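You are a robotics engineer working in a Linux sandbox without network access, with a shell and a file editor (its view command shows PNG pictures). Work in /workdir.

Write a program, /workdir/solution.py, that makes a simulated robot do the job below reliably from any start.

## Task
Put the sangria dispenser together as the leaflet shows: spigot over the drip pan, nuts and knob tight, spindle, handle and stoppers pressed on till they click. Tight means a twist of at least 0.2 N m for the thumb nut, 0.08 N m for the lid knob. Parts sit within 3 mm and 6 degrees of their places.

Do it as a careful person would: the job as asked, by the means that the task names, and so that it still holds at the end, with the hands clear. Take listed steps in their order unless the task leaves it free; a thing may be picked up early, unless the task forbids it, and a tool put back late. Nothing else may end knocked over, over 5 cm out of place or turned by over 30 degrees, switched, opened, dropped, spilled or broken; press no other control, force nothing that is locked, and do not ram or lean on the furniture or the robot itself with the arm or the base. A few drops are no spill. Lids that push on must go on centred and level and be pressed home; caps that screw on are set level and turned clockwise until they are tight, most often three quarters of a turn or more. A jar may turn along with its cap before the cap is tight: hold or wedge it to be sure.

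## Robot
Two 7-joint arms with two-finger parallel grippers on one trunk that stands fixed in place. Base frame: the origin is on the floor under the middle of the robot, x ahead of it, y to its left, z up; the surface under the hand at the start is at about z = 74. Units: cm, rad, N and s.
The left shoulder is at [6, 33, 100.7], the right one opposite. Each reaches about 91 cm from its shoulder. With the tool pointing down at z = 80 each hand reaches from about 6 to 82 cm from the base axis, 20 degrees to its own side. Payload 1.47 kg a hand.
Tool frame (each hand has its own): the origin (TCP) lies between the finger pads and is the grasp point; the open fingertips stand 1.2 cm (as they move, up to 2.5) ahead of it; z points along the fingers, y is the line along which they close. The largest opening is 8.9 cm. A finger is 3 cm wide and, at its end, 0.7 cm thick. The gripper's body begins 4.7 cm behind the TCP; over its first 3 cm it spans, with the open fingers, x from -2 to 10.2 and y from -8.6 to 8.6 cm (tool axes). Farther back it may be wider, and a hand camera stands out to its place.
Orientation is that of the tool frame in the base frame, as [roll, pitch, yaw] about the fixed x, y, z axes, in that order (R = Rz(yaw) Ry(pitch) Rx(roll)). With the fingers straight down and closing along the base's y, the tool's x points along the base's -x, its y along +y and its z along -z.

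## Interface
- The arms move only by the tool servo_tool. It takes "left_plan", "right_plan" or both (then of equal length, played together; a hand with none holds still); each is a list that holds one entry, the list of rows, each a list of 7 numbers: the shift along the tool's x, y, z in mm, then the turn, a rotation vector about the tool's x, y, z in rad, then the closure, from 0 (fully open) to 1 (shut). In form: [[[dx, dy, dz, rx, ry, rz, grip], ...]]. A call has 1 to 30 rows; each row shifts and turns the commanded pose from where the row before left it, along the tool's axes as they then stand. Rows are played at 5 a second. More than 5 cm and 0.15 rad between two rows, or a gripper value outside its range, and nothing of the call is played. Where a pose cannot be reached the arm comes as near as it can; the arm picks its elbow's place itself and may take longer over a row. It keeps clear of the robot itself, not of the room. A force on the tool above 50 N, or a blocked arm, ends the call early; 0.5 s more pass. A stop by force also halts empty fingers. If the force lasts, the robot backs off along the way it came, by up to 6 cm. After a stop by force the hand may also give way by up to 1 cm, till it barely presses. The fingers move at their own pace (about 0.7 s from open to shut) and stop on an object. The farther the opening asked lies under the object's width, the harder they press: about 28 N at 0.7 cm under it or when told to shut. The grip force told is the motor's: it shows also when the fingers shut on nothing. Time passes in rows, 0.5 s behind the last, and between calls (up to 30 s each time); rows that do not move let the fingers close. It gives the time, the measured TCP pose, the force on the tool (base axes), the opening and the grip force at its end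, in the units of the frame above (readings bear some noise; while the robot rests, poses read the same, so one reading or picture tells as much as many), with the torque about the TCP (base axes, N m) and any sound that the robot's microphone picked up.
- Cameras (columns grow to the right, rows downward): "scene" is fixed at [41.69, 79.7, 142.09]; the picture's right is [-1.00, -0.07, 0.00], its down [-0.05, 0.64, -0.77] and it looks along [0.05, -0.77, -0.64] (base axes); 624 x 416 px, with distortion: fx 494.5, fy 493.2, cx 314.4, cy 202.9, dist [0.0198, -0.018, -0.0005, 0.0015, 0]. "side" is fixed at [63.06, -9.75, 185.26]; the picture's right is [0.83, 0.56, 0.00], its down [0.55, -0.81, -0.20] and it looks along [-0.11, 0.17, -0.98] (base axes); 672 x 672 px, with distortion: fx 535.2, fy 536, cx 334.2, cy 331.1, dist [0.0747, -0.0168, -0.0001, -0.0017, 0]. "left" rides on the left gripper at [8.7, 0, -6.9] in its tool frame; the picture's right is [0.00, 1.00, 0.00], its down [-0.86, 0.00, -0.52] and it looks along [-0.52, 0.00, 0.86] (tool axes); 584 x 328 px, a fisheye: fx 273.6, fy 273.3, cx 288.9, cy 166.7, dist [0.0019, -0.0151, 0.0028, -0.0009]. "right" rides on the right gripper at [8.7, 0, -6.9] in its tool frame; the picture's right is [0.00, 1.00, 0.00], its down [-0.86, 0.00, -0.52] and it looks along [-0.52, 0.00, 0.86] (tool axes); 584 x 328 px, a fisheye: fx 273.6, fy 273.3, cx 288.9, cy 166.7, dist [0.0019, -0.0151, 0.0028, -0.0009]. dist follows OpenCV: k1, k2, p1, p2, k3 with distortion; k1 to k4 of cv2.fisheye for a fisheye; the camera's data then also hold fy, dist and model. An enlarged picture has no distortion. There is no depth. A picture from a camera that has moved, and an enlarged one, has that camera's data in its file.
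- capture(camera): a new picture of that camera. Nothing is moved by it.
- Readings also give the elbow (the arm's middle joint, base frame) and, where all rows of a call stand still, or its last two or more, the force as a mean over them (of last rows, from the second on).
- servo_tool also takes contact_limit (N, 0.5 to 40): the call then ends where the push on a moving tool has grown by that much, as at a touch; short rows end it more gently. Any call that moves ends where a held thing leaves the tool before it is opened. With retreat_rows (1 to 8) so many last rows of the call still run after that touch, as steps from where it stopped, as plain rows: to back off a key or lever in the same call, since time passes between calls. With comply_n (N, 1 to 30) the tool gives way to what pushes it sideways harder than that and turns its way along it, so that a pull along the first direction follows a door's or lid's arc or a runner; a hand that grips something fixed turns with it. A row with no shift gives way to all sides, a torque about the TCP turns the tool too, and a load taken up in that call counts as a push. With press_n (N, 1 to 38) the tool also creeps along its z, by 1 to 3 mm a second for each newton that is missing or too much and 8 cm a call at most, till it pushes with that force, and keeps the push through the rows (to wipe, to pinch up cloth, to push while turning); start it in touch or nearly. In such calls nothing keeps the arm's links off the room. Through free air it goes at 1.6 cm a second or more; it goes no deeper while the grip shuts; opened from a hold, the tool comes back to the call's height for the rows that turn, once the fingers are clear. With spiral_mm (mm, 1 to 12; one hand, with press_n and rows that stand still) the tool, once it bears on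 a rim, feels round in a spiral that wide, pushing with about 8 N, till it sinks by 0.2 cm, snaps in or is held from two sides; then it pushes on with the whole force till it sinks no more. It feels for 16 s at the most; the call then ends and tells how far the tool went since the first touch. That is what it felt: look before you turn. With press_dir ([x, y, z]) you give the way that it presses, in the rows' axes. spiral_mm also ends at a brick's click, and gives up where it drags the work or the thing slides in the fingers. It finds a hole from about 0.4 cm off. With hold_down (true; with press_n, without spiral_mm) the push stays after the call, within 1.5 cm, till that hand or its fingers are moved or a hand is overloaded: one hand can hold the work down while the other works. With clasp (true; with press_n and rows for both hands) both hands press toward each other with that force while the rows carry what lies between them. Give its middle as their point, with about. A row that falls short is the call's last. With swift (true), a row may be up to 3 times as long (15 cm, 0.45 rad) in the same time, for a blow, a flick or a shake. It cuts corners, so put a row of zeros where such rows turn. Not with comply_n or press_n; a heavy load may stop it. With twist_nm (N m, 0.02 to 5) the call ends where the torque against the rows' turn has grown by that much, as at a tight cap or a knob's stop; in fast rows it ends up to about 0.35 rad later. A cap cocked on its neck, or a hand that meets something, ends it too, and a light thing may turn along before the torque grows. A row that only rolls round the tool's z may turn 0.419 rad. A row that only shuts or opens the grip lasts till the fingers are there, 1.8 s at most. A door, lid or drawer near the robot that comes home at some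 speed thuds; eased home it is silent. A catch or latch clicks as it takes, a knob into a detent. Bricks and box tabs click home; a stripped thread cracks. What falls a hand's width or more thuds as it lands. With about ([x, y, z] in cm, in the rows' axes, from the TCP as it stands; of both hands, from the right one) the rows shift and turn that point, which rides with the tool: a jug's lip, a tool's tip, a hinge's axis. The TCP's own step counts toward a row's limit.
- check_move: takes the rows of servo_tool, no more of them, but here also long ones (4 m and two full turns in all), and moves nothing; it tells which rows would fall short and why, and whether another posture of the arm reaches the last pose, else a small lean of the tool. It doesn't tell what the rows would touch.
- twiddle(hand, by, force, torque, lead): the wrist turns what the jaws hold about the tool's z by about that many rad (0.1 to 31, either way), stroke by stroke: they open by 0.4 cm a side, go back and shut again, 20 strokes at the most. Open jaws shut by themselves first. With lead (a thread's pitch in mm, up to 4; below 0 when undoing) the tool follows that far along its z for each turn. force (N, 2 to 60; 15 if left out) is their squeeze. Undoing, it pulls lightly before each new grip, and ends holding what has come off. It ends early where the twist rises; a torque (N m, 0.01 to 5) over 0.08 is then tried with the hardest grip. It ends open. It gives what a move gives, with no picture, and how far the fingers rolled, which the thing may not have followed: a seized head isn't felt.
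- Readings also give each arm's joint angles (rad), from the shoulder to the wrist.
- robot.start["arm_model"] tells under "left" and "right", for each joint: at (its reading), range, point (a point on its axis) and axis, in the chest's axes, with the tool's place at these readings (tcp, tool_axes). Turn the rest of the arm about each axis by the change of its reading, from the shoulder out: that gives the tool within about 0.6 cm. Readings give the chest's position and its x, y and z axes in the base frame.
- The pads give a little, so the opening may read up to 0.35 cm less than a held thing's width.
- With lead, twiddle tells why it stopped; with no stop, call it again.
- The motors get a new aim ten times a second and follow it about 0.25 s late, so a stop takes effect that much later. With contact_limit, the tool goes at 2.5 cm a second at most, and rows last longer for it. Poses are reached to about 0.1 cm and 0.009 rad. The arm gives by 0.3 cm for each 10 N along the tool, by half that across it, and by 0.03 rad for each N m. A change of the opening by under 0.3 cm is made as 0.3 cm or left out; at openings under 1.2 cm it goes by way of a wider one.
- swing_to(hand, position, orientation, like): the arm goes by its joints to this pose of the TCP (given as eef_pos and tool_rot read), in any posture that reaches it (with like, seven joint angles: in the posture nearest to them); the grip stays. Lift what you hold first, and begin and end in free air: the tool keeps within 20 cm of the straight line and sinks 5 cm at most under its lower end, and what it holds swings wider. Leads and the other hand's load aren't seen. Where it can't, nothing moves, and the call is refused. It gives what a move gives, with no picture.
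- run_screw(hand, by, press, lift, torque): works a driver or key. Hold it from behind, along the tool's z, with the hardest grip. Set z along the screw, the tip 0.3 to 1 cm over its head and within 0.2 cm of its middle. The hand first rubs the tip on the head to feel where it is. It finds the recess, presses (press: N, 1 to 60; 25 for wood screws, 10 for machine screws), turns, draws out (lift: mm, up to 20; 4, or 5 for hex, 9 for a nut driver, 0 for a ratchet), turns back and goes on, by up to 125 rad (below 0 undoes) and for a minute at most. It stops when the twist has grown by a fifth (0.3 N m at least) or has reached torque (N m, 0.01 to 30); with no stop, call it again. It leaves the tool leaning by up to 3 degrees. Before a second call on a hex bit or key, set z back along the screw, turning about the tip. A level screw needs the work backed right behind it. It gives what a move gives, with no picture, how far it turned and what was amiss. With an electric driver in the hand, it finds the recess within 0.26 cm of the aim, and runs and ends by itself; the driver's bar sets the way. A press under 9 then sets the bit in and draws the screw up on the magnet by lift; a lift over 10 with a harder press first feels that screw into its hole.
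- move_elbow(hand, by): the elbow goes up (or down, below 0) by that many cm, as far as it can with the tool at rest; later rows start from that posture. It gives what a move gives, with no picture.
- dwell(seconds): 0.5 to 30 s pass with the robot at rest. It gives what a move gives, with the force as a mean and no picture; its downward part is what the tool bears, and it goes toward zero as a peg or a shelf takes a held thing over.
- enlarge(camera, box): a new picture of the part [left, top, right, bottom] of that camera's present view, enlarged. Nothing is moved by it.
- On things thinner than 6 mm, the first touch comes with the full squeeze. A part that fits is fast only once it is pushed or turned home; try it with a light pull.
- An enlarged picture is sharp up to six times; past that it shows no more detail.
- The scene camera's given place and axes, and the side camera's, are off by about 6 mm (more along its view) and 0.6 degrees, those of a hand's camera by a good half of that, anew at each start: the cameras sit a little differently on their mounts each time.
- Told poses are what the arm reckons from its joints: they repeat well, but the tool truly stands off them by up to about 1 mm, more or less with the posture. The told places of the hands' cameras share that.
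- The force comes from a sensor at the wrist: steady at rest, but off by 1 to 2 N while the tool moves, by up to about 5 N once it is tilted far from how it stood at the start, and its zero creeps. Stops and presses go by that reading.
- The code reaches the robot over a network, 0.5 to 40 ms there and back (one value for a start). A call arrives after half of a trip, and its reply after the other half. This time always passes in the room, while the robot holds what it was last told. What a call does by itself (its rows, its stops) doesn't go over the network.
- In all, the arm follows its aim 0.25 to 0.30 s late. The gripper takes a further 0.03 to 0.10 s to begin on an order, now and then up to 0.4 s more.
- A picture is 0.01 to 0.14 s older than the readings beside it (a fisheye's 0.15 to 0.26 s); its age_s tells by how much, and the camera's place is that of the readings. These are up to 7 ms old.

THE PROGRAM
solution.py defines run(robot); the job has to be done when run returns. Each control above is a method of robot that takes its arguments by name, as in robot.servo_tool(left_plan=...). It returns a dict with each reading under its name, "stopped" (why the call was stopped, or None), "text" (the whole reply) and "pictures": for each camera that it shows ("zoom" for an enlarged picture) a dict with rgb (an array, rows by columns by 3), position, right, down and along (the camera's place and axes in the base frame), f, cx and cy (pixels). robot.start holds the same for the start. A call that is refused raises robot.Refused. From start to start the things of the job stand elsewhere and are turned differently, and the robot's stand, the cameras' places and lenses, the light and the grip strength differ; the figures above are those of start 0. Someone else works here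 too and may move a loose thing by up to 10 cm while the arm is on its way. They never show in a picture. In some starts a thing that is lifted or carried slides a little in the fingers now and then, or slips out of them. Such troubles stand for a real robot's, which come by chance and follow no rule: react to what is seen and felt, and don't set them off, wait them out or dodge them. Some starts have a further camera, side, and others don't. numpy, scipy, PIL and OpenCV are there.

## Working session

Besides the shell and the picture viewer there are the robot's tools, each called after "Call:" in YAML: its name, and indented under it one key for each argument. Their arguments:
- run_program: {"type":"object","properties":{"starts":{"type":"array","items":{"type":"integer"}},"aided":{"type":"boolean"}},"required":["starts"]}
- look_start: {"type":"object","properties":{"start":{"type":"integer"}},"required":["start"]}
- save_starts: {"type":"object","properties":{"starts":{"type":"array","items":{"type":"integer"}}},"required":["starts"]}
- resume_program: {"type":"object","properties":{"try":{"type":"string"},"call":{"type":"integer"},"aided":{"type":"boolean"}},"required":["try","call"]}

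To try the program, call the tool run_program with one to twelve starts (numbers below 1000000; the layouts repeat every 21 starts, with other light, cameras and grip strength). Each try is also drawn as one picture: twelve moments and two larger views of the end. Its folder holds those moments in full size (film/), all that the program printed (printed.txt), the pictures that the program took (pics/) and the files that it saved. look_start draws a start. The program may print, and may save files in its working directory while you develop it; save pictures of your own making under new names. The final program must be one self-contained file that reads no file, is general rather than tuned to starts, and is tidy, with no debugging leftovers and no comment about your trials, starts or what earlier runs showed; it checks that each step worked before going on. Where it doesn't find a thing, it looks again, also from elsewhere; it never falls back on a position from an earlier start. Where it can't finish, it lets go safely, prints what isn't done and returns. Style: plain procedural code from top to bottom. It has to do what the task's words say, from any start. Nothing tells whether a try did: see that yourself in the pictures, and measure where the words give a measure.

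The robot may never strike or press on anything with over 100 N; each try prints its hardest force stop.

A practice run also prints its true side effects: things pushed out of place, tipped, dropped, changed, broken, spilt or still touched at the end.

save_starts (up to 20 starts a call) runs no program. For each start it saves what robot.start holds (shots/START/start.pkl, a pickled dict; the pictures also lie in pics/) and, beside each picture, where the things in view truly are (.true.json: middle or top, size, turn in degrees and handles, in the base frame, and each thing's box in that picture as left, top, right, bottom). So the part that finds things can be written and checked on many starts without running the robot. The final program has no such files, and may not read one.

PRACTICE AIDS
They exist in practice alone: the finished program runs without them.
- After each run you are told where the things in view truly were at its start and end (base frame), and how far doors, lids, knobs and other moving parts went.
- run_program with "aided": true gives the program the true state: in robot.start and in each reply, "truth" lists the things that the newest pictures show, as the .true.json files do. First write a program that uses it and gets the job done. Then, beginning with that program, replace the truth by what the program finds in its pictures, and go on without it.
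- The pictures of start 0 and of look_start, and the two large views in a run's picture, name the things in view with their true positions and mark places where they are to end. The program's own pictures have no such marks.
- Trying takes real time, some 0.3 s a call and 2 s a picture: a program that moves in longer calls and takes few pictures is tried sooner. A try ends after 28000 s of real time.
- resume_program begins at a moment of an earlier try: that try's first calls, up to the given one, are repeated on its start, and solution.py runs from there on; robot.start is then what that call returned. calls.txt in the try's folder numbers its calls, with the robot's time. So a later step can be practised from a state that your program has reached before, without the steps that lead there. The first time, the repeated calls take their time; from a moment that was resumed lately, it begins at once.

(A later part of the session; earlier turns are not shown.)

```bash
cd /workdir && ls && wc -l src/* && cat mk.sh && cat dev/devhead.py && cat dev/e3.py
```

```text
dev
lay.py
mk.sh
mont.py
pics
rect.py
runs
shots
solution.py
src
start0
tmp
   77 src/a_head.py
   71 src/b_kin.py
  141 src/c_parts.py
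  303 src/d_vision.py
   83 src/e_hand.py
  235 src/f_move.py
  121 src/g_survey.py
  235 src/h_plan.py
  243 src/i_skills.py
  112 src/y_steps.py
 1621 total
#!/bin/bash
# mk.sh [runfile] : dev build.  mk.sh final : final build without DEV lines
cd /workdir
if [ "$1" = final ]; then cat src/[a-z]_*.py | grep -v '# DEV$' > solution.py
else cat src/[a-y]_*.py dev/devhead.py ${1:-src/z_run.py} > solution.py; fi
python -c "import ast;ast.parse(open('solution.py').read())"; wc -l solution.py


import time as _time, pickle as _pickle, traceback as _tb  # DEV
_LOG = []  # DEV
def log(*a):  # DEV
    np.set_printoptions(precision=3, suppress=True, linewidth=200)  # DEV
    line = "%.0f/%d " % (state["read"].get("clock", 0), state.get("ncall", 0)) + " ".join(("%.3f" % x) if isinstance(x, (float, np.floating)) else str(x) for x in a)  # DEV
    with open("log.txt", "a") as f: f.write(line + "\n")  # DEV
def dump(name):  # DEV
    _pickle.dump({k: v for k, v in state.items() if k not in ("robot", "views")} | dict(read={k: v for k, v in state["read"].items() if k != "pictures"}), open(name + ".pkl", "wb"))  # DEV
def trace(name, arguments, reply):  # DEV
    state["ncall"] = state.get("ncall", 0) + 1  # DEV
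    hand = arguments.get("hand") or arguments.get("camera") or ("left" if "left_plan" in arguments else "right" if "right_plan" in arguments else None)  # DEV
    text = ""  # DEV
    if hand in HANDS:  # DEV
        opt = {k: v for k, v in arguments.items() if k not in ("left_plan", "right_plan", "hand", "like", "position", "orientation", "camera")}  # DEV
        text = " ".join(str(x) for x in (hand[0], len(arguments.get(hand + "_plan", [[]])[0]), opt or "", *[k[0] + str(state["read"][hand + "_" + k]) for k in ("eef_pos", "tool_rot", "wrist_force", "torque", "width")]))  # DEV
        text += " | " + " ".join(l[:150] for l in reply["text"].split("\n") if name != "enlarge" and not l.startswith(("left_", "right_", "chest", "clock", "left joints allow", "right joints allow")))  # DEV
    with open("trace.txt", "a") as f: f.write("%d %.1f %s %s\n" % (state["ncall"], state["read"]["clock"], name[:5], text))  # DEV
def reload(robot, f, n):  # DEV
    state.update(_pickle.load(open(f, "rb")))  # DEV
    state.update(robot=robot); state["read"].update(robot.start); state.setdefault("heard", 0)  # DEV
    for p in state["parts"]: p.setdefault("at", np.eye(4))  # DEV
    for h in HANDS: state[h].setdefault("lens", _pickle.load(open(f"/workdir/shots/{n % 21}/start.pkl", "rb"))["pictures"][h])  # DEV


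def run(robot):
    t0=_time.time()
    state.update(robot=robot, read=dict(robot.start), heard=0)
    read_arms(robot.start)
    for hand, y in zip(HANDS, (48, -48)):
        state[hand]["home"] = solve(hand, shifted(pointing(0, 0.1), [30, y, 114]))[0][0]
    try:
        survey()
    except Exception:
        log(_tb.format_exc()); print(_tb.format_exc()[-300:])
    dump("survey")
    print("clock", state["read"]["clock"], "real", round(_time.time()-t0), "cpu", round(_time.process_time()))
```

```bash
cd /workdir && cat src/a_head.py src/b_kin.py src/c_parts.py
```

```text
"""Assembles the sangria dispenser in the order of its leaflet.

Lengths are in cm and poses are 4 x 4 matrices in the base frame. The parts are found by fitting
their edges to the hand cameras' pictures, and every move is planned against a model of the table.
"""
import cv2
import numpy as np
from scipy import ndimage
from scipy.spatial.distance import cdist
from scipy.spatial.transform import Rotation

HANDS = ("left", "right")
TABLE = 74.0
UP = np.array([0.0, 0.0, 1.0])
OPEN = 8.87
STRETCHED = 0.5  # the elbow joint, where the arm is all but straight

state = {}


class Trouble(Exception):
    """Something did not go as planned."""


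# ---------------------------------------------------------------- poses

def unit(v):
    return v / np.maximum(np.linalg.norm(v, axis=-1, keepdims=True), 1e-9)


def frame(position=(0, 0, 0), turn=(0, 0, 0)):
    """The pose at a position, turned by a rotation vector."""
    pose = np.eye(4)
    pose[:3, :3] = cv2.Rodrigues(np.array(turn, float))[0]
    pose[:3, 3] = position
    return pose


def spin(angle):
    return frame(turn=(0, 0, angle))


def shifted(pose, by):
    pose = np.array(pose)
    pose[..., :3, 3] += by
    return pose


def inverse(pose):
    return np.linalg.inv(pose)


def apply(pose, points):
    return np.asarray(points, float) @ np.swapaxes(pose[..., :3, :3], -1, -2) + (
        pose[..., None, :3, 3] if np.ndim(points) > 1 else pose[..., :3, 3])


def rotvec(pose):
    return Rotation.from_matrix(pose[..., :3, :3]).as_rotvec()


def wrap(angle):
    return (angle + np.pi) % (2 * np.pi) - np.pi


def yaw_of(pose):
    return np.arctan2(pose[1, 0] - pose[0, 1], pose[0, 0] + pose[1, 1])


def level(pose):
    """The same pose, set exactly upright."""
    return shifted(spin(yaw_of(pose)), pose[:3, 3])


def pointing(heading, lean):
    """A tool that points down, its camera toward the heading, the fingers leaning that way."""
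    return spin(heading) @ frame(turn=(0, -lean, 0)) @ np.diag([1.0, -1.0, -1.0, 1.0])


# ---------------------------------------------------------------- the arms

def read_arms(start):
    """Keeps each arm's joints as twists in the base frame, and its camera's lens."""
    chest = frame(start["chest position"])
    chest[:3, :3] = np.array(start["chest axes"]).T
    for hand in HANDS:
        model = start["arm_model"][hand]
        axes = unit(np.array(model["axis"]) @ chest[:3, :3].T)
        points = apply(chest, model["point"])
        twists = np.zeros((7, 4, 4))
        twists[:, :3, :3] = np.cross(np.eye(3), axes[:, None])
        twists[:, :3, 3] = np.cross(points, axes)
        tool = frame(model["tcp"])
        tool[:3, :3] = Rotation.from_matrix(np.array(model["tool_axes"]).T).as_matrix()
        state[hand] = dict(at=np.array(model["at"]), range=np.array(model["range"]), axes=axes, points=points,
                           twists=twists, tool=chest @ tool, grip=0.0, held=None, mount=np.zeros(6),
                           lens=start["pictures"][hand])


def links(hand, joints):
    """How each link has moved from the model's posture, and the tool's pose."""
    arm = state[hand]
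    turn = (np.asarray(joints) - arm["at"])[..., None, None]
    moved = np.eye(4) + np.sin(turn) * arm["twists"] + (1 - np.cos(turn)) * (arm["twists"] @ arm["twists"])
    for i in range(1, 7):
        moved[..., i, :, :] = moved[..., i - 1, :, :] @ moved[..., i, :, :]
    return moved, moved[..., 6, :, :] @ arm["tool"]


def solve(hand, poses, seed=None):
    """Elbow-up joint angles for many tool poses, and each posture's room to its limits (rad)."""
    arm = state[hand]
    poses = np.reshape(poses, (-1, 4, 4))
    joints = np.tile([0.0, 0.2, 0.0, 1.7, 0.0, 1.2, 0.0] if seed is None else np.zeros(7), (len(poses), 1))
    if seed is None:
        aim = poses[:, :3, 3] - 20 * poses[:, :3, 2] - arm["points"][0]
        joints[:, 0] = np.arctan2(aim[:, 1], aim[:, 0]) * np.sign(arm["axes"][0, 2])
        moved, tool = links(hand, joints)
        roll = np.swapaxes(tool[:, :3, :3], 1, 2) @ poses[:, :3, :3]
        joints[:, 6] = np.arctan2(roll[:, 1, 0] - roll[:, 0, 1], roll[:, 0, 0] + roll[:, 1, 1]) * roll_sign(hand)
    else:
        joints += seed
    free = np.array([1, 1, 0, 1, 1, 1, 1])
    busy = np.arange(len(poses))
    for _ in range(25):
        moved, tool = links(hand, joints[busy])
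        miss = np.hstack([(poses[busy, :3, 3] - tool[:, :3, 3]) / 30,
                          rotvec(poses[busy] @ np.swapaxes(tool * [1, 1, 1, 0], 1, 2))])
        off = np.abs(miss).max(1) > 1e-3
        busy, moved, tool, miss = busy[off], moved[off], tool[off], miss[off]
        if not len(busy):
            break
        axes = np.einsum("njab,jb->nja", moved[..., :3, :3], arm["axes"])
        points = np.einsum("njab,jb->nja", moved[..., :3, :3], arm["points"]) + moved[..., :3, 3]
        slope = np.concatenate([np.cross(axes, tool[:, None, :3, 3] - points) / 30, axes], 2) * free[:, None]
        step = (slope @ np.linalg.solve(np.swapaxes(slope, 1, 2) @ slope + 1e-3 * np.eye(6), miss[..., None]))[..., 0]
        joints[busy] += step / np.maximum(1, np.abs(step).max(1, keepdims=True) / 0.5)
        joints[:, 3] = np.maximum(joints[:, 3], STRETCHED)
    if seed is None:
        joints[:, 6] = wrap(joints[:, 6])
    room = np.minimum(joints - arm["range"][:, 0], arm["range"][:, 1] - joints).min(1)
    room = np.minimum(room, np.minimum(joints[:, 3] - STRETCHED, joints[:, 5]))
    room[busy] = -1
    return joints, room


def roll_sign(hand):
    return np.sign(state[hand]["axes"][6] @ state[hand]["tool"][:3, 2])


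# ---------------------------------------------------------------- the parts' shapes

def disc(low, high, radius, hole=0.0, x=0.0, y=0.0, flare=0.0):
    """An upright cylinder, with a hole along its axis or widening upward by flare."""
    return [x, y, low, high, radius, radius, radius, hole, flare]


def slab(low, high, half_x, half_y, corner=0.0, hole=0.0, x=0.0, y=0.0):
    return [x, y, low, high, half_x, half_y, corner, hole, 0.0]


def lying(length, height, slope=0.0):
    """The rest of a part on its side: its origin at a height, its axis rising by slope."""
    return frame((-length / 2, 0, height), (0, np.pi / 2 - slope, 0))


def inverted(height):
    return frame((0, 0, height), (0, np.pi, 0))


STANDING = np.eye(4)
CORNERS = [(6.6, 6.6), (6.6, -6.6), (-6.6, 6.6), (-6.6, -6.6)]
STAND_X = -3.75
SPIGOT_X = 10.5

# Each kind has its origin at the middle of its underside. solids are opaque and show their edges,
# marks only show their top edges, and bulk is only kept clear of. fold is its symmetry about z
# (0: round), and rests are the ways it may lie on the table, the usual one first.
KINDS = {
    "table": dict(solids=[], marks=[slab(-0.2, 0, 32.3, 41.4)], colour="pale", fold=2, sway=0.15),
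    "leaflet": dict(solids=[slab(-0.3, 0, 14.85, 21, x=14.85)], bulk=[slab(-12, 0, 15.5, 21.3, x=14.3)],
                    marks=[slab(0, 0, 4.3, 4, x=x, y=y) for x in (4.9, 13.5, 22.1) for y in (-16, -8, 0, 8, 16)],
                    colour=None, fold=1, sway=0.04, rests=[frame((0, 0, 0.75), (0, -1.178, 0))]),
    "base": dict(solids=[slab(0, 1.8, 12.25, 8.5)] + [disc(1.8, 14.2, 0.4, x=STAND_X + x, y=y) for x, y in CORNERS],
                 marks=[slab(0, 1.8, 2.9, 5.12, x=8.05)], colour="grey", fold=1),
    "shelf": dict(solids=[slab(0, 1.4, 8.5, 8.5, hole=5.6)],
                  marks=[disc(0, 1.4, 0.47, x=x, y=y) for x, y in CORNERS], colour="wood", fold=4),
    "lid": dict(solids=[disc(0, 0.8, 5.5), disc(0.8, 1.8, 6.4), disc(1.8, 2.95, 0.4)], colour="wood", fold=0),
    "basket": dict(solids=[disc(0, 12.2, 2.2, 1.9)], colour="red", fold=0, rests=[STANDING, lying(12.2, 2.2)]),
    "leg": dict(solids=[disc(0, 9.5, 1.3, 0.52)], colour="wood", fold=0, rests=[STANDING, lying(9.5, 1.3)]),
    "blue stopper": dict(solids=[disc(0, 0.8, 1.77), disc(0.8, 1.88, 2.2)], colour="blue", fold=0,
                         rests=[STANDING, inverted(2.0), lying(2, 1.8, 0.3)]),
    "red stopper": dict(solids=[disc(0, 0.8, 1.77), disc(0.8, 1.88, 2.2)], colour="red", fold=0,
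                        rests=[STANDING, inverted(2.0), lying(2, 1.8, 0.3)]),
    "ice tube": dict(solids=[disc(0, 12.2, 2.2, 1.9)], colour="steel", fold=0, rests=[STANDING, lying(12.2, 2.2)]),
    "pan": dict(solids=[slab(0, 1.6, 2.8, 5.0, 0.6)], marks=[slab(0, 1.6, 2.55, 4.75, 0.35)], colour="black", fold=2),
    "nut": dict(solids=[disc(0, 0.42, 0.8, 0.41), disc(0.42, 1.34, 1.38, 0.44)], colour="brass", fold=0,
                rests=[STANDING, lying(1.4, 1.38)]),
    "knob": dict(solids=[disc(0, 1.85, 1.07), disc(1.85, 2.85, 1.58)], colour="black", fold=0,
                 rests=[STANDING, inverted(3.0), lying(3, 1.03, 0.28)]),
    "grate": dict(solids=[slab(0, 1.6, 2.4, 4.6)],
                  marks=[slab(0, 1.6, 2.2, 0.46, y=1.125 * (i - 3.5)) for i in range(8)], colour="steel", fold=2),
    "handle": dict(solids=[disc(0, 1.03, 0.88), disc(1.03, 3.65, 0.9, flare=0.16)], colour="black", fold=0,
                   rests=[lying(3.65, 0.88, 0.05), STANDING]),
    "jar": dict(solids=[disc(2.4, 4.4, 1.4, 0.92, x=SPIGOT_X)],
                marks=[disc(0, 16, 6.2), disc(0, 16, 5.7), disc(0, 0.8, 6.2), slab(0, 3.4, 1.2, 0.8, x=8.0)]
                + [disc(0, 2.05, r, y=y) for r in (2.3, 2.55) for y in (-2.75, 2.75)],
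                bulk=[disc(0.8, 16, 6.2, 5.7), disc(0, 2.05, 5.5), slab(2.2, 4.6, 1.5, 1.0, x=7.6),
                      disc(0.8, 2.4, 0.7, x=SPIGOT_X)], colour=None, fold=1),
    "spindle": dict(solids=[disc(0, 1.8, 0.8), disc(1.8, 2.63, 1.2), disc(2.63, 3.6, 0.24)], colour="steel", fold=0,
                    rests=[lying(3.6, 0.72, 0.25), STANDING]),
}


def outline(shape, radius=None):
    """The corners of a shape's section, counterclockwise; with radius, those of its hole."""
    x, y, _, _, half_x, half_y, corner = shape[:7]
    if radius:
        half_x = half_y = corner = radius
    angle = (np.linspace(0, 1, 13) + np.arange(4)[:, None]) * np.pi / 2
    middles = np.array([[1, 1], [-1, 1], [-1, -1], [1, -1]]) * [half_x - corner, half_y - corner] + [x, y]
    return (middles[:, None] + corner * np.stack([np.cos(angle), np.sin(angle)], -1)).reshape(-1, 2)


def at_height(points, z):
    return np.column_stack([points, np.full(len(points), z)])


def along(corners, spacing):
    """Evenly spaced points on a line through corners, and its direction at each."""
    steps = np.diff(corners, axis=0)
    run = np.r_[0, np.cumsum(np.linalg.norm(steps, axis=1))]
    count = max(2, int(run[-1] / spacing))
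    marks = (np.arange(count) + 0.5) / count * run[-1]
    index = np.searchsorted(run, marks) - 1
    return corners[index] + unit(steps[index]) * (marks - run[index])[:, None], unit(steps[index])


def rims(shape):
    """The lower and the upper outline of a solid."""
    return at_height(outline(shape), shape[2]), at_height(outline(shape, shape[8] and shape[4] + shape[8]), shape[3])


def edges(kind, eye, spacing):
    """Points on the edges that a part may show to an eye, and their directions, in its own frame."""
    loops = [rims(shape)[1] for shape in KINDS[kind].get("marks", [])]
    lines = []
    for shape in KINDS[kind]["solids"]:
        low, high = rims(shape)
        loops += [low, high] + ([at_height(outline(shape, shape[7]), shape[3])] if shape[7] else [])
        bearing = np.angle((low[:, :2] - eye[:2]) @ [1, 1j] / ((shape[:2] - eye[:2]) @ [1, 1j] + 1e-9))
        if np.ptp(bearing) < 2.5:
            lines += [np.array([low[i], high[i]]) for i in (bearing.argmin(), bearing.argmax())]
    pieces = [along(line, spacing) for line in lines + [np.vstack([loop, loop[:1]]) for loop in loops]]
    return np.vstack([p[0] for p in pieces]), np.vstack([p[1] for p in pieces])


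def new_part(kind, pose):
    return dict(kind=kind, pose=pose, on=None, at=np.eye(4), lost=False)


def solids_of(parts, keys=("solids", "bulk")):
    """The shapes of some parts, each with the pose that it stands in."""
    return [(part["pose"], shape) for part in parts for key in keys for shape in KINDS[part["kind"]].get(key, [])]


def distance(points, solids, within=5.0):
    """How far each point is from the nearest solid (below 0: inside it), up to within."""
    flat = np.reshape(points, (-1, 3))
    nearest = np.full(len(flat), within)
    bounds = flat.min(0, initial=1e9), flat.max(0, initial=-1e9)
    for pose, (x, y, low, high, half_x, half_y, corner, hole, flare) in solids:
        middle = pose[:3] @ [x, y, (low + high) / 2, 1]
        size = np.abs(pose[:3, :3]) @ [half_x, half_y, (high - low) / 2] + within
        if (middle + size < bounds[0]).any() or (middle - size > bounds[1]).any():
            continue
        local = (flat - middle) @ pose[:3, :3]
        near = np.flatnonzero((np.abs(local) < np.array([half_x, half_y, (high - low) / 2]) + within).all(1))
        u, v, w = local[near].T
        a, b = np.abs(u) - half_x + corner, np.abs(v) - half_y + corner
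        side = np.hypot(np.maximum(a, 0), np.maximum(b, 0)) + np.minimum(np.maximum(a, b), 0) - corner
        if flare:
            side -= flare * np.clip(0.5 + w / (high - low), 0, 1)
        w = np.abs(w) - (high - low) / 2
        if hole:
            side = np.maximum(side, hole - np.hypot(u, v))
        gap = np.hypot(np.maximum(side, 0), np.maximum(w, 0)) + np.minimum(np.maximum(side, w), 0)
        nearest[near] = np.minimum(nearest[near], gap)
    return nearest.reshape(np.shape(points)[:-1])
```

```bash
cd /workdir && cat src/d_vision.py src/e_hand.py
```

```text
# ---------------------------------------------------------------- fitting parts to pictures

def make_view(hand, picture):
    axes = Rotation.from_matrix(np.array([picture[k] for k in ("right", "down", "along")]).T).as_matrix()
    told = frame(picture["position"])
    told[:3, :3] = axes
    rgb = cv2.GaussianBlur(np.asarray(picture["rgb"], np.float32), (0, 0), 0.8)
    return dict(hand=hand, told=told, rgb=rgb, log=np.log(rgb + 25), f=picture["f"],
                centre=np.array([picture["cx"], picture["cy"]]), blinds=[])


def camera(view):
    mount = state[view["hand"]]["mount"]
    return view["told"] @ frame(mount[:3], mount[3:])


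def project(view, points):
    local = apply(inverse(camera(view)), points)
    return local[..., :2] / np.maximum(local[..., 2:], 1e-3) * view["f"] + view["centre"]


def sample(image, pixels):
    pixels = np.asarray(pixels, np.float32)
    return cv2.remap(image, pixels[..., 0], pixels[..., 1], cv2.INTER_LINEAR, borderMode=cv2.BORDER_REPLICATE)


def in_picture(view, pixels, border=4):
    return ((pixels > border) & (pixels < np.array(view["rgb"].shape[1::-1]) - 1 - border)).all(-1)


def in_sight(points, eye, solids):
    """Which points no solid hides from the eye."""
    far = np.linalg.norm(eye - points, axis=1)[:, None]
    steps = np.clip(np.hstack([0 * far + np.linspace(0.35, 5, 32) ** 2, far - np.arange(8, 15, 0.6)]), 0.12, far - 1)
    rays = points[:, None] + unit(eye - points)[:, None] * steps[..., None]
    return distance(rays, solids, 0.1).min(1) > -0.015


def shown_edges(parts, view, others):
    """The edge points of some parts that a view can show, and their directions."""
    eye = camera(view)[:3, 3]
    points, ways = [], []
    for part in parts:
        spacing = 5 * np.linalg.norm(eye - part["pose"][:3, 3]) / view["f"]
        own = edges(part["kind"], apply(inverse(part["pose"]), eye), spacing)
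        points.append(apply(part["pose"], own[0]))
        ways.append(own[1] @ part["pose"][:3, :3].T)
    points, ways = np.vstack(points), np.vstack(ways)
    seen = in_picture(view, project(view, points))
    seen[seen] = in_sight(points[seen], eye, solids_of(parts + others, ["solids"]) + view["blinds"])
    return points[seen], ways[seen]


def edge_normals(view, points, ways):
    """Where edge points lie in a view, and the directions across their edges."""
    pixels = project(view, points)
    return pixels, unit(project(view, points + 0.01 * ways) - pixels)[:, ::-1] * [-1, 1]


def edge_profiles(view, pixels, normals, reach):
    """Searches across each edge point: the strength of the edges met, by half pixels, and their exact places."""
    steps = np.arange(-2 * reach - 3, 2 * reach + 4) / 2
    line = pixels[:, None] + steps[:, None] * normals[:, None]
    shade = sum(sample(view["log"], line + k * normals[:, None, ::-1] * [-1, 1]) for k in (-2, 0, 2)) / 3
    slope = np.linalg.norm(shade[:, 4:] - shade[:, :-4], axis=2) / 2
    before, here, after = slope[:, :-2], slope[:, 1:-1], slope[:, 2:]
    strength = ((here >= before) & (here > after)) * here ** 2 / (here ** 2 + 0.02 ** 2)
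    place = steps[3:-3] + 0.25 * np.clip((before - after) / np.minimum(before - 2 * here + after, -1e-6), -1, 1)
    return strength * in_picture(view, line[:, 3:-3], 2), place


def edge_slopes(view, points, normals, pivot):
    """How many pixels edge points move across their edges with a shift and a turn in the pivot's axes."""
    eye = camera(view)
    local = apply(inverse(eye), points)
    pull = np.column_stack([normals, -(normals * local[:, :2]).sum(1) / local[:, 2]]) * view["f"] / local[:, 2:]
    pull = pull @ eye[:3, :3].T @ pivot[:3, :3]
    return np.hstack([pull, np.cross(apply(inverse(pivot), points), pull)])


def fit(parts, views, others, spread, pivot=None):
    """Moves some parts as one till their edges meet those in the views.

    Gives the first one's pose and the share of the edges that do. spread tells how far the parts may be off,
    as a shift and a turn in the pivot's axes.
    """
    pose = parts[0]["pose"]
    pivot = frame(pose[:3, 3]) if pivot is None else pivot
    spread = np.asarray(spread) + 1e-6
    total = np.zeros(6)
    random = np.random.default_rng(0)
    for number, scatter in enumerate((1.5, 0.7, 0.3, 0.1, 0, 0, 0)):
        if number % 2 == 0:
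            moved = [new_part(part["kind"], pose @ inverse(parts[0]["pose"]) @ part["pose"]) for part in parts]
            shown = [(view, *shown_edges(moved, view, others)) for view in views]
            shown = [entry for entry in shown if len(entry[1])]
            if sum(len(entry[1]) for entry in shown) < 15:
                return pose, 0.0
        since = pose @ inverse(moved[0]["pose"])
        placed = [(view, apply(since, points), ways @ since[:3, :3].T) for view, points, ways in shown]
        placed = [(view, points, *edge_normals(view, points, ways)) for view, points, ways in placed]
        slopes = np.vstack([edge_slopes(view, points, normals, pivot) for view, points, _, normals in placed])
        trials = random.uniform(-scatter, scatter, (1200 if scatter else 1, 6)) * spread
        trials[0] = 0
        moves = trials @ slopes.T
        reach = int(np.clip(np.percentile(np.abs(moves[:50]), 99), 3, 70))
        profiles = [edge_profiles(view, pixels, normals, reach) for view, _, pixels, normals in placed]
        strength, place = (np.vstack([profile[i] for profile in profiles]) for i in (0, 1))
        rows = np.arange(len(strength))
        if scatter:
            blur = max(2.0, reach / 5)
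            merit = ndimage.gaussian_filter1d(ndimage.maximum_filter1d(strength, int(blur) * 2 + 1), blur / 2)
            merit = merit[rows, np.clip(np.rint(2 * (moves + reach)).astype(int), 0, 4 * reach)].mean(1)
            step = trials[np.argmax(merit - 0.005 * (((total + trials) / spread) ** 2).sum(1))]
        else:
            best = np.argmax(strength * np.exp(-0.5 * (place / 2.5) ** 2), axis=1)
            weight, miss, step = strength[rows, best], place[rows, best], np.zeros(6)
            for _ in range(6):
                trust = weight / (1 + ((miss - slopes @ step) / 1.5) ** 2) ** 2
                step = np.linalg.solve(slopes.T @ (slopes * trust[:, None]) + np.diag(4 / spread ** 2),
                                       slopes.T @ (trust * miss) - 4 * total / spread ** 2)
        total += step
        pose = pivot @ frame(step[:3], step[3:]) @ inverse(pivot) @ pose
        pivot = pivot @ frame(step[:3])
    return pose, float(np.mean(weight * np.exp(-0.5 * ((miss - slopes @ step) / 1.2) ** 2)))


def calibrate(hand, base, views):
    """Fits the mount of a hand's camera so that its views of the base agree. Gives how far each is off."""
    prior = np.diag(np.array([1, 1, 0.1, 0.001, 0.001, 1, 0.4, 0.4, 0.5, 0.007, 0.007, 0.007]) ** -2.0)
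    for spread in ([0.5, 0.5, 0.5, 0.004, 0.004, 0.015], [0.2, 0.2, 0.2, 0.005, 0.005, 0.008]):
        pivot, blocks = frame(base["pose"][:3, 3]), []
        for view in views:
            pose, quality = fit([base], [view], [], spread)
            points, ways = shown_edges([base], view, [])
            if quality > 0.45 and len(points) > 150:
                pixels, normals = edge_normals(view, points, ways)
                fitted = project(view, apply(pose @ inverse(base["pose"]), points))
                block = np.column_stack([edge_slopes(view, points, normals, pivot),
                                         -edge_slopes(view, points, normals, camera(view)),
                                         ((fitted - pixels) * normals).sum(1)])
                blocks.append(block * np.linalg.norm((view["told"] - pivot)[:3, 3]) / view["f"] / len(points) ** 0.5)
        if len(blocks) < 2:
            return np.ones(1)
        total = np.r_[0, 0, base["pose"][2, 3] - TABLE, rotvec(base["pose"] @ inverse(level(base["pose"]))), state[hand]["mount"]]
        misses = np.zeros(len(blocks))
        for _ in range(4):
            rows = np.vstack([block / np.hypot(0.02, miss / 3) for block, miss in zip(blocks, misses)])
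            step = np.linalg.solve(rows[:, :12].T @ rows[:, :12] + prior, rows[:, :12].T @ rows[:, 12] - prior @ total)
            misses = np.array([np.linalg.norm(block @ np.r_[step, -1]) for block in blocks])
        base["pose"] = pivot @ frame(step[:3], step[3:6]) @ inverse(pivot) @ base["pose"]
        state[hand]["mount"] = (total + step)[6:]
    return misses


# ---------------------------------------------------------------- finding parts on the table

def silhouette(view, solids):
    """Which pixels of a view some solids cover."""
    mask = np.zeros(view["rgb"].shape[:2], np.uint8)
    for pose, shape in solids:
        points = apply(pose, np.vstack(rims(shape)))
        points = np.linspace(points, np.roll(points, 1, 0), 8).reshape(-1, 3)
        points = points[apply(inverse(camera(view)), points)[:, 2] > 2]
        if len(points) > 2:
            corners = np.clip(project(view, points), -30000, 30000).astype(np.int32)
            cv2.fillConvexPoly(mask, cv2.convexHull(corners), 1)
    return mask


def ramp(value, low, high):
    return np.clip((value - low) / (high - low), 0, 1)


def colour_map(view, colour):
    """How well each pixel has a colour, judged against the table's own in that view."""
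    top = silhouette(view, solids_of(state["table"], ["marks"])) > silhouette(view, view["blinds"])
    pixels, darker = (view["rgb"][top][::7], 50) if top.sum() > 1000 else (view["rgb"].reshape(-1, 3)[::7], 85)
    white = np.median(pixels[pixels.sum(1) >= np.percentile(pixels.sum(1), darker)], axis=0)
    red, green, blue = np.moveaxis(np.log((view["rgb"] + 6) / (white + 6)), -1, 0)
    warm, yellow, light = red - green, green - blue, (red + green + blue) / 3
    plain = ramp(np.hypot(warm, yellow), 0.4, 0.2)
    return np.float32({
        "wood": lambda: ramp(warm, 0.2, 0.35) * ramp(yellow - 0.3 * warm, -0.05, 0.1) * ramp(yellow - warm, 0.5, 0.25),
        "brass": lambda: np.maximum(ramp(yellow - np.maximum(warm, 0), 0.1, 0.35), 0.8 * ramp(light, 0.1, 0.3)),
        "red": lambda: ramp(warm, 0.3, 0.5) * ramp(yellow - 0.3 * warm, 0.05, -0.1),
        "blue": lambda: ramp(blue - red, 0.4, 0.7),
        "black": lambda: plain * ramp(light, -0.55, -0.9),
        "grey": lambda: plain * ramp(light, -0.25, -0.45),
        "steel": lambda: plain,
        "pale": lambda: 2 * ramp(np.hypot(warm, yellow), 0.2, 0.1) * ramp(light, -0.6, -0.35) - 0.6,
    }[colour]())


def plan_view(views, height, grid, colour):
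    """The views' mean edge directions and colour on a level plane, where no known part hides it."""
    coarse = grid.shape[1::-1]
    if grid[1, 0, 0] - grid[0, 0, 0] > 0.2:
        grid = cv2.resize(grid, None, fx=2, fy=2)
    total = np.zeros((*grid.shape[:2], 3), np.float32)
    count = np.zeros(grid.shape[:2], np.float32)
    for view in views:
        pixels = project(view, np.dstack([grid, np.full(grid.shape[:2], TABLE + height)]))
        free = in_picture(view, pixels) * (1 - sample(view["known"], pixels))
        shade = sample(view["log"], pixels)
        dx, dy = cv2.Sobel(shade, -1, 0, 1) / 8, cv2.Sobel(shade, -1, 1, 0) / 8
        xx, yy, xy = (cv2.transform(product, np.ones((1, 3))) for product in (dx * dx, dy * dy, dx * dy))
        energy = xx + yy + 0.03 ** 2
        tint = sample(view["tint"], pixels) if colour else 0 * xx
        total += np.dstack([(xx - yy) / energy, 2 * xy / energy, tint]) * free[..., None]
        count += free
    return cv2.resize(total / (count[..., None] + 0.2), coarse, interpolation=cv2.INTER_AREA)


def candidates(kind, rest, views, area, count):
    """The likeliest places of a part that rests in a given way, best first, within an area (x0, x1, y0, y1)."""
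    shape = KINDS[kind]
    points, ways = edges(kind, apply(inverse(rest), [0, 0.01, 1000]), 0.1)
    points, ways = apply(rest, points), ways @ rest[:3, :3].T
    solids = solids_of([new_part(kind, rest)], ["solids"])
    keep = in_sight(points, np.array([0, 0, 1000]), solids) & (np.abs(ways[:, 2]) < 0.95)
    keep &= (points[:, 2] > 0.5) | (points[:, 2].max() < 0.5)
    points, ways = points[keep], ways[keep]
    size = np.hypot(points[:, 0], points[:, 1]).max()
    pitch = 0.15 if size < 8 else 0.3 if size < 40 else 0.6
    half = int(size / pitch) + 6
    grid = np.dstack(np.meshgrid(np.arange(area[0] - size, area[1] + size, pitch),
                                 np.arange(area[2] - size, area[3] + size, pitch), indexing="ij"))
    for view in views:
        view["tint"] = shape["colour"] and colour_map(view, shape["colour"])
    layer = np.rint(points[:, 2] / 1.5)
    layers = [k for k in np.unique(layer) if np.mean(layer == k) > 0.025]
    maps = {k: plan_view(views, np.median(points[layer == k, 2]), grid, shape["colour"]) for k in layers}
    main = max(layers, key=lambda k: np.sum(layer == k))
    cells = np.dstack(np.meshgrid(*[np.arange(-half, half + 1) * pitch] * 2, indexing="ij"))
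    cells = np.dstack([cells, np.full(cells.shape[:2], np.median(points[layer == main, 2]) - 0.15)])
    inside = np.float32(distance(cells, solids or solids_of([new_part(kind, rest)], ["marks"])) < 0)
    span = 2 * np.pi / (shape["fold"] or 1) if shape["fold"] or abs(rest[2, 2]) < 0.9 else 1e-3
    yaws = np.arange(0, shape.get("sway", span / 2), min(0.2, 3.5 * pitch / size))
    yaws = np.r_[yaws, -yaws[1:]]
    scores = []
    for yaw in yaws:
        cell = np.rint(apply(spin(yaw), points)[:, :2] / pitch).astype(int) + half
        twice = 2 * (np.arctan2(ways[:, 1], ways[:, 0]) + yaw)
        score = 0
        for k in layers:
            for channel, value in enumerate((-np.cos(twice), -np.sin(twice))):
                kernel = np.zeros_like(inside)
                np.add.at(kernel, tuple(cell[layer == k].T), value[layer == k] / len(points))
                score = score + cv2.filter2D(maps[k][..., channel], -1, kernel, borderType=cv2.BORDER_CONSTANT)
        if shape["colour"]:
            kernel = cv2.warpAffine(inside, cv2.getRotationMatrix2D((half, half), np.degrees(yaw), 1), inside.shape)
            score = np.maximum(score, 0) * cv2.filter2D(maps[main][..., 2], -1, kernel / kernel.sum())
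        scores.append(score)
    scores = np.array(scores) * ((grid >= area[0::2]) & (grid <= area[1::2])).all(2)
    found = []
    while len(found) < count and scores.max() > 0.05:
        k, i, j = np.unravel_index(scores.argmax(), scores.shape)
        found.append((scores[k, i, j], frame((*grid[i, j], TABLE), (0, 0, yaws[k])) @ rest))
        near, alike = int(1.2 / pitch), np.abs(wrap((yaws - yaws[k]) * 2 * np.pi / span)) < 0.7
        scores[alike, max(i - near, 0):i + near, max(j - near, 0):j + near] = 0
    return found


def paint_known(views, parts):
    """Marks in each view what the fingers and the known parts cover, and the table's edge."""
    solids = solids_of(parts, ["solids"])
    solids += [(part["pose"], disc(0, 2, 5.5)) for part in parts if part["kind"] == "jar"]
    for view in views:
        edge = cv2.morphologyEx(silhouette(view, solids_of(state["table"], ["marks"])), cv2.MORPH_GRADIENT, np.ones((7, 7)))
        view["known"] = np.float32(cv2.dilate(silhouette(view, solids + view["blinds"]) | edge, np.ones((5, 5))))


def overlaps(part, others):
    """Whether a part would stand inside another one."""
    points = np.vstack([apply(pose, (np.vstack(rims(shape))[::4] + [shape[0], shape[1], (shape[2] + shape[3]) / 2]) / 2)
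                        for pose, shape in solids_of([part])])
    filled = [(pose, [*shape[:7], 0, 0]) for pose, shape in solids_of(others)]
    return distance(points, filled).min() < 0


def loose_spread(kind, pose, reach):
    """How a part that lies on the table may be off: in x and y, and in its yaw unless it is round."""
    turn = 0 if KINDS[kind]["fold"] == 0 and abs(pose[2, 2]) > 0.9 else reach / np.ptp(
        edges(kind, np.array([0, 99.0, 0]), 1)[0], axis=0).max()
    return np.array([reach, reach, 0, 0, 0, turn])


def search(kind, views, others, area, rests=None):
    """The best matches of a kind of part in some views, best first, as (merit, pose, share of edges seen)."""
    paint_known(views, others)
    found = []
    for rest in rests or KINDS[kind].get("rests", [STANDING])[:1]:
        likely = candidates(kind, rest, views, area, 10 if abs(rest[2, 2]) < 0.3 else 5)
        for score, pose in likely:
            if found and score < 0.5 * likely[0][0]:
                break
            pose, quality = fit([new_part(kind, pose)], views, others, loose_spread(kind, pose, 0.4))
            if kind == "table" or not overlaps(new_part(kind, pose), others):
                found.append((np.sqrt(score * quality), pose, quality))
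    return sorted(found, key=lambda match: -match[0])


# ---------------------------------------------------------------- the robot's shape

CAMERA = frame((8.72, 0, -6.91), (0, -0.543, 0)) @ spin(np.pi / 2)


def tip(width):
    """How far the fingertips stand ahead of the TCP at an opening."""
    return np.sqrt(5.5 ** 2 - (width / 2 - 0.9) ** 2) - 3.0


def finger_solids(tool, width):
    end = tip(width)
    return [(tool, shape) for side in (-1, 1) for shape in (
        slab(end - 3.9, end + 0.05, 1.6, 0.4, y=side * (width / 2 + 0.42)),
        slab(end - 7, end - 0.8, 1.1, 0.8, y=side * (width / 2 + 0.85)),
        slab(end - 9, end - 3.8, 1.2, 2.0, y=side * (width / 2 + 2.2)))]


def finger_balls(width):
    """Balls (x, y, z, radius) that fill the fingers, in the tool's frame."""
    y, z = width / 2, tip(width)
    one = [(x, y + 0.35, z - 0.35, 0.35) for x in (-1.15, -0.4, 0.4, 1.15)]
    one += [(x, y + out, z, 0) for x in (-1.5, 1.5) for out in (0, 0.7)]
    one += [(x, y + 0.65, z - back, 0.65) for x in (-0.85, 0.85) for back in (1.4, 2.4, 3.4)]
    return np.vstack([one, np.multiply(one, [1, -1, 1, 1])])


def body_balls(width):
    """Balls that fill the knuckles, the gripper's body and its camera."""
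    y, z = width / 2, tip(width)
    one = [(x, y + 0.8, z - 4.4, 0.7) for x in (-0.7, 0.7)]
    one += list(np.linspace((0, y + 1.3, z - 4.7, 0.75), (0, 4.6 + 0.35 * width, -4.3 - 0.029 * width ** 2, 1.0), 4))
    one += [(x, side, -5.4, 0.8) for x in (-1.3, 2.1) for side in (1.5, 4.2)]
    one += [(0.4, 3.2, -7.6, 2.5), (0, 1.8, -11, 3.5), (-4.7, 0.9, -8.8, 1.1)]
    middle = [(0.4, 0, -7.2, 2.6), (0, 0, -15, 4.3), (0, 0, -19.5, 4.8), (0, 0, -24.7, 5.5), (-4, 0, -10.8, 2.2),
              (9.4, 0, -8.1, 2.5), (6.5, 0, -10.2, 1.6), (4.2, 0, -11.8, 1.6)]
    return np.vstack([one, np.multiply(one, [1, -1, 1, 1]), middle])


def placed_balls(poses, balls):
    centres = apply(poses, balls[:, :3])
    return np.concatenate([centres, np.broadcast_to(balls[:, 3:], (*centres.shape[:-1], 1))], -1)


def arm_balls(hand, joints):
    """Balls around the forearm and the elbow, in the base frame, wide enough for the elbow's own sway."""
    arm = state[hand]
    back = unit(arm["axes"][4] * ((arm["points"][3] - arm["points"][4]) @ arm["axes"][4]))
    balls = [(*(arm["points"][4] + length * back), 6.5 + length / 12) for length in (0, 7, 14, 21, 28)]
    return placed_balls(links(hand, joints)[0][..., 3, :, :], np.array(balls + [(*arm["points"][3], 10)]))


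def shoulder_balls(hand, joints):
    """Balls around an arm's column and upper arm."""
    shoulder, elbow = state[hand]["points"][0], arm_balls(hand, joints)[-1, :3]
    return at_height(np.vstack([np.linspace(shoulder - 20 * UP, shoulder, 3), np.linspace(shoulder, elbow, 4)]), 11)


def part_points(parts):
    """Points all over some parts, in the base frame."""
    points = []
    for pose, shape in solids_of(parts):
        low, high = rims(shape)
        for share in np.linspace(0, 1, 2 + int((shape[3] - shape[2]) / 2.5)):
            loop = low + share * (high - low)
            points.append(apply(pose, along(np.vstack([loop, loop[:1]]), min(2, shape[4] + 0.3))[0]))
    return np.vstack(points)


def gap(balls, solids, within=3.0):
    """For each set of balls, how far it keeps from the solids, up to within."""
    if not balls.size:
        return np.zeros(balls.shape[:-2])
    reach = within + balls[..., 3].max()
    return np.minimum((distance(balls[..., :3], solids, reach) - balls[..., 3]).min(-1), within)


def gap_between(balls, others):
    """For each set of balls, how far it keeps from other balls."""
    apart = cdist(balls[..., :3].reshape(-1, 3), others[:, :3]) - others[:, 3]
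    return (apart.min(1).reshape(balls.shape[:-1]) - balls[..., 3]).min(-1)
```

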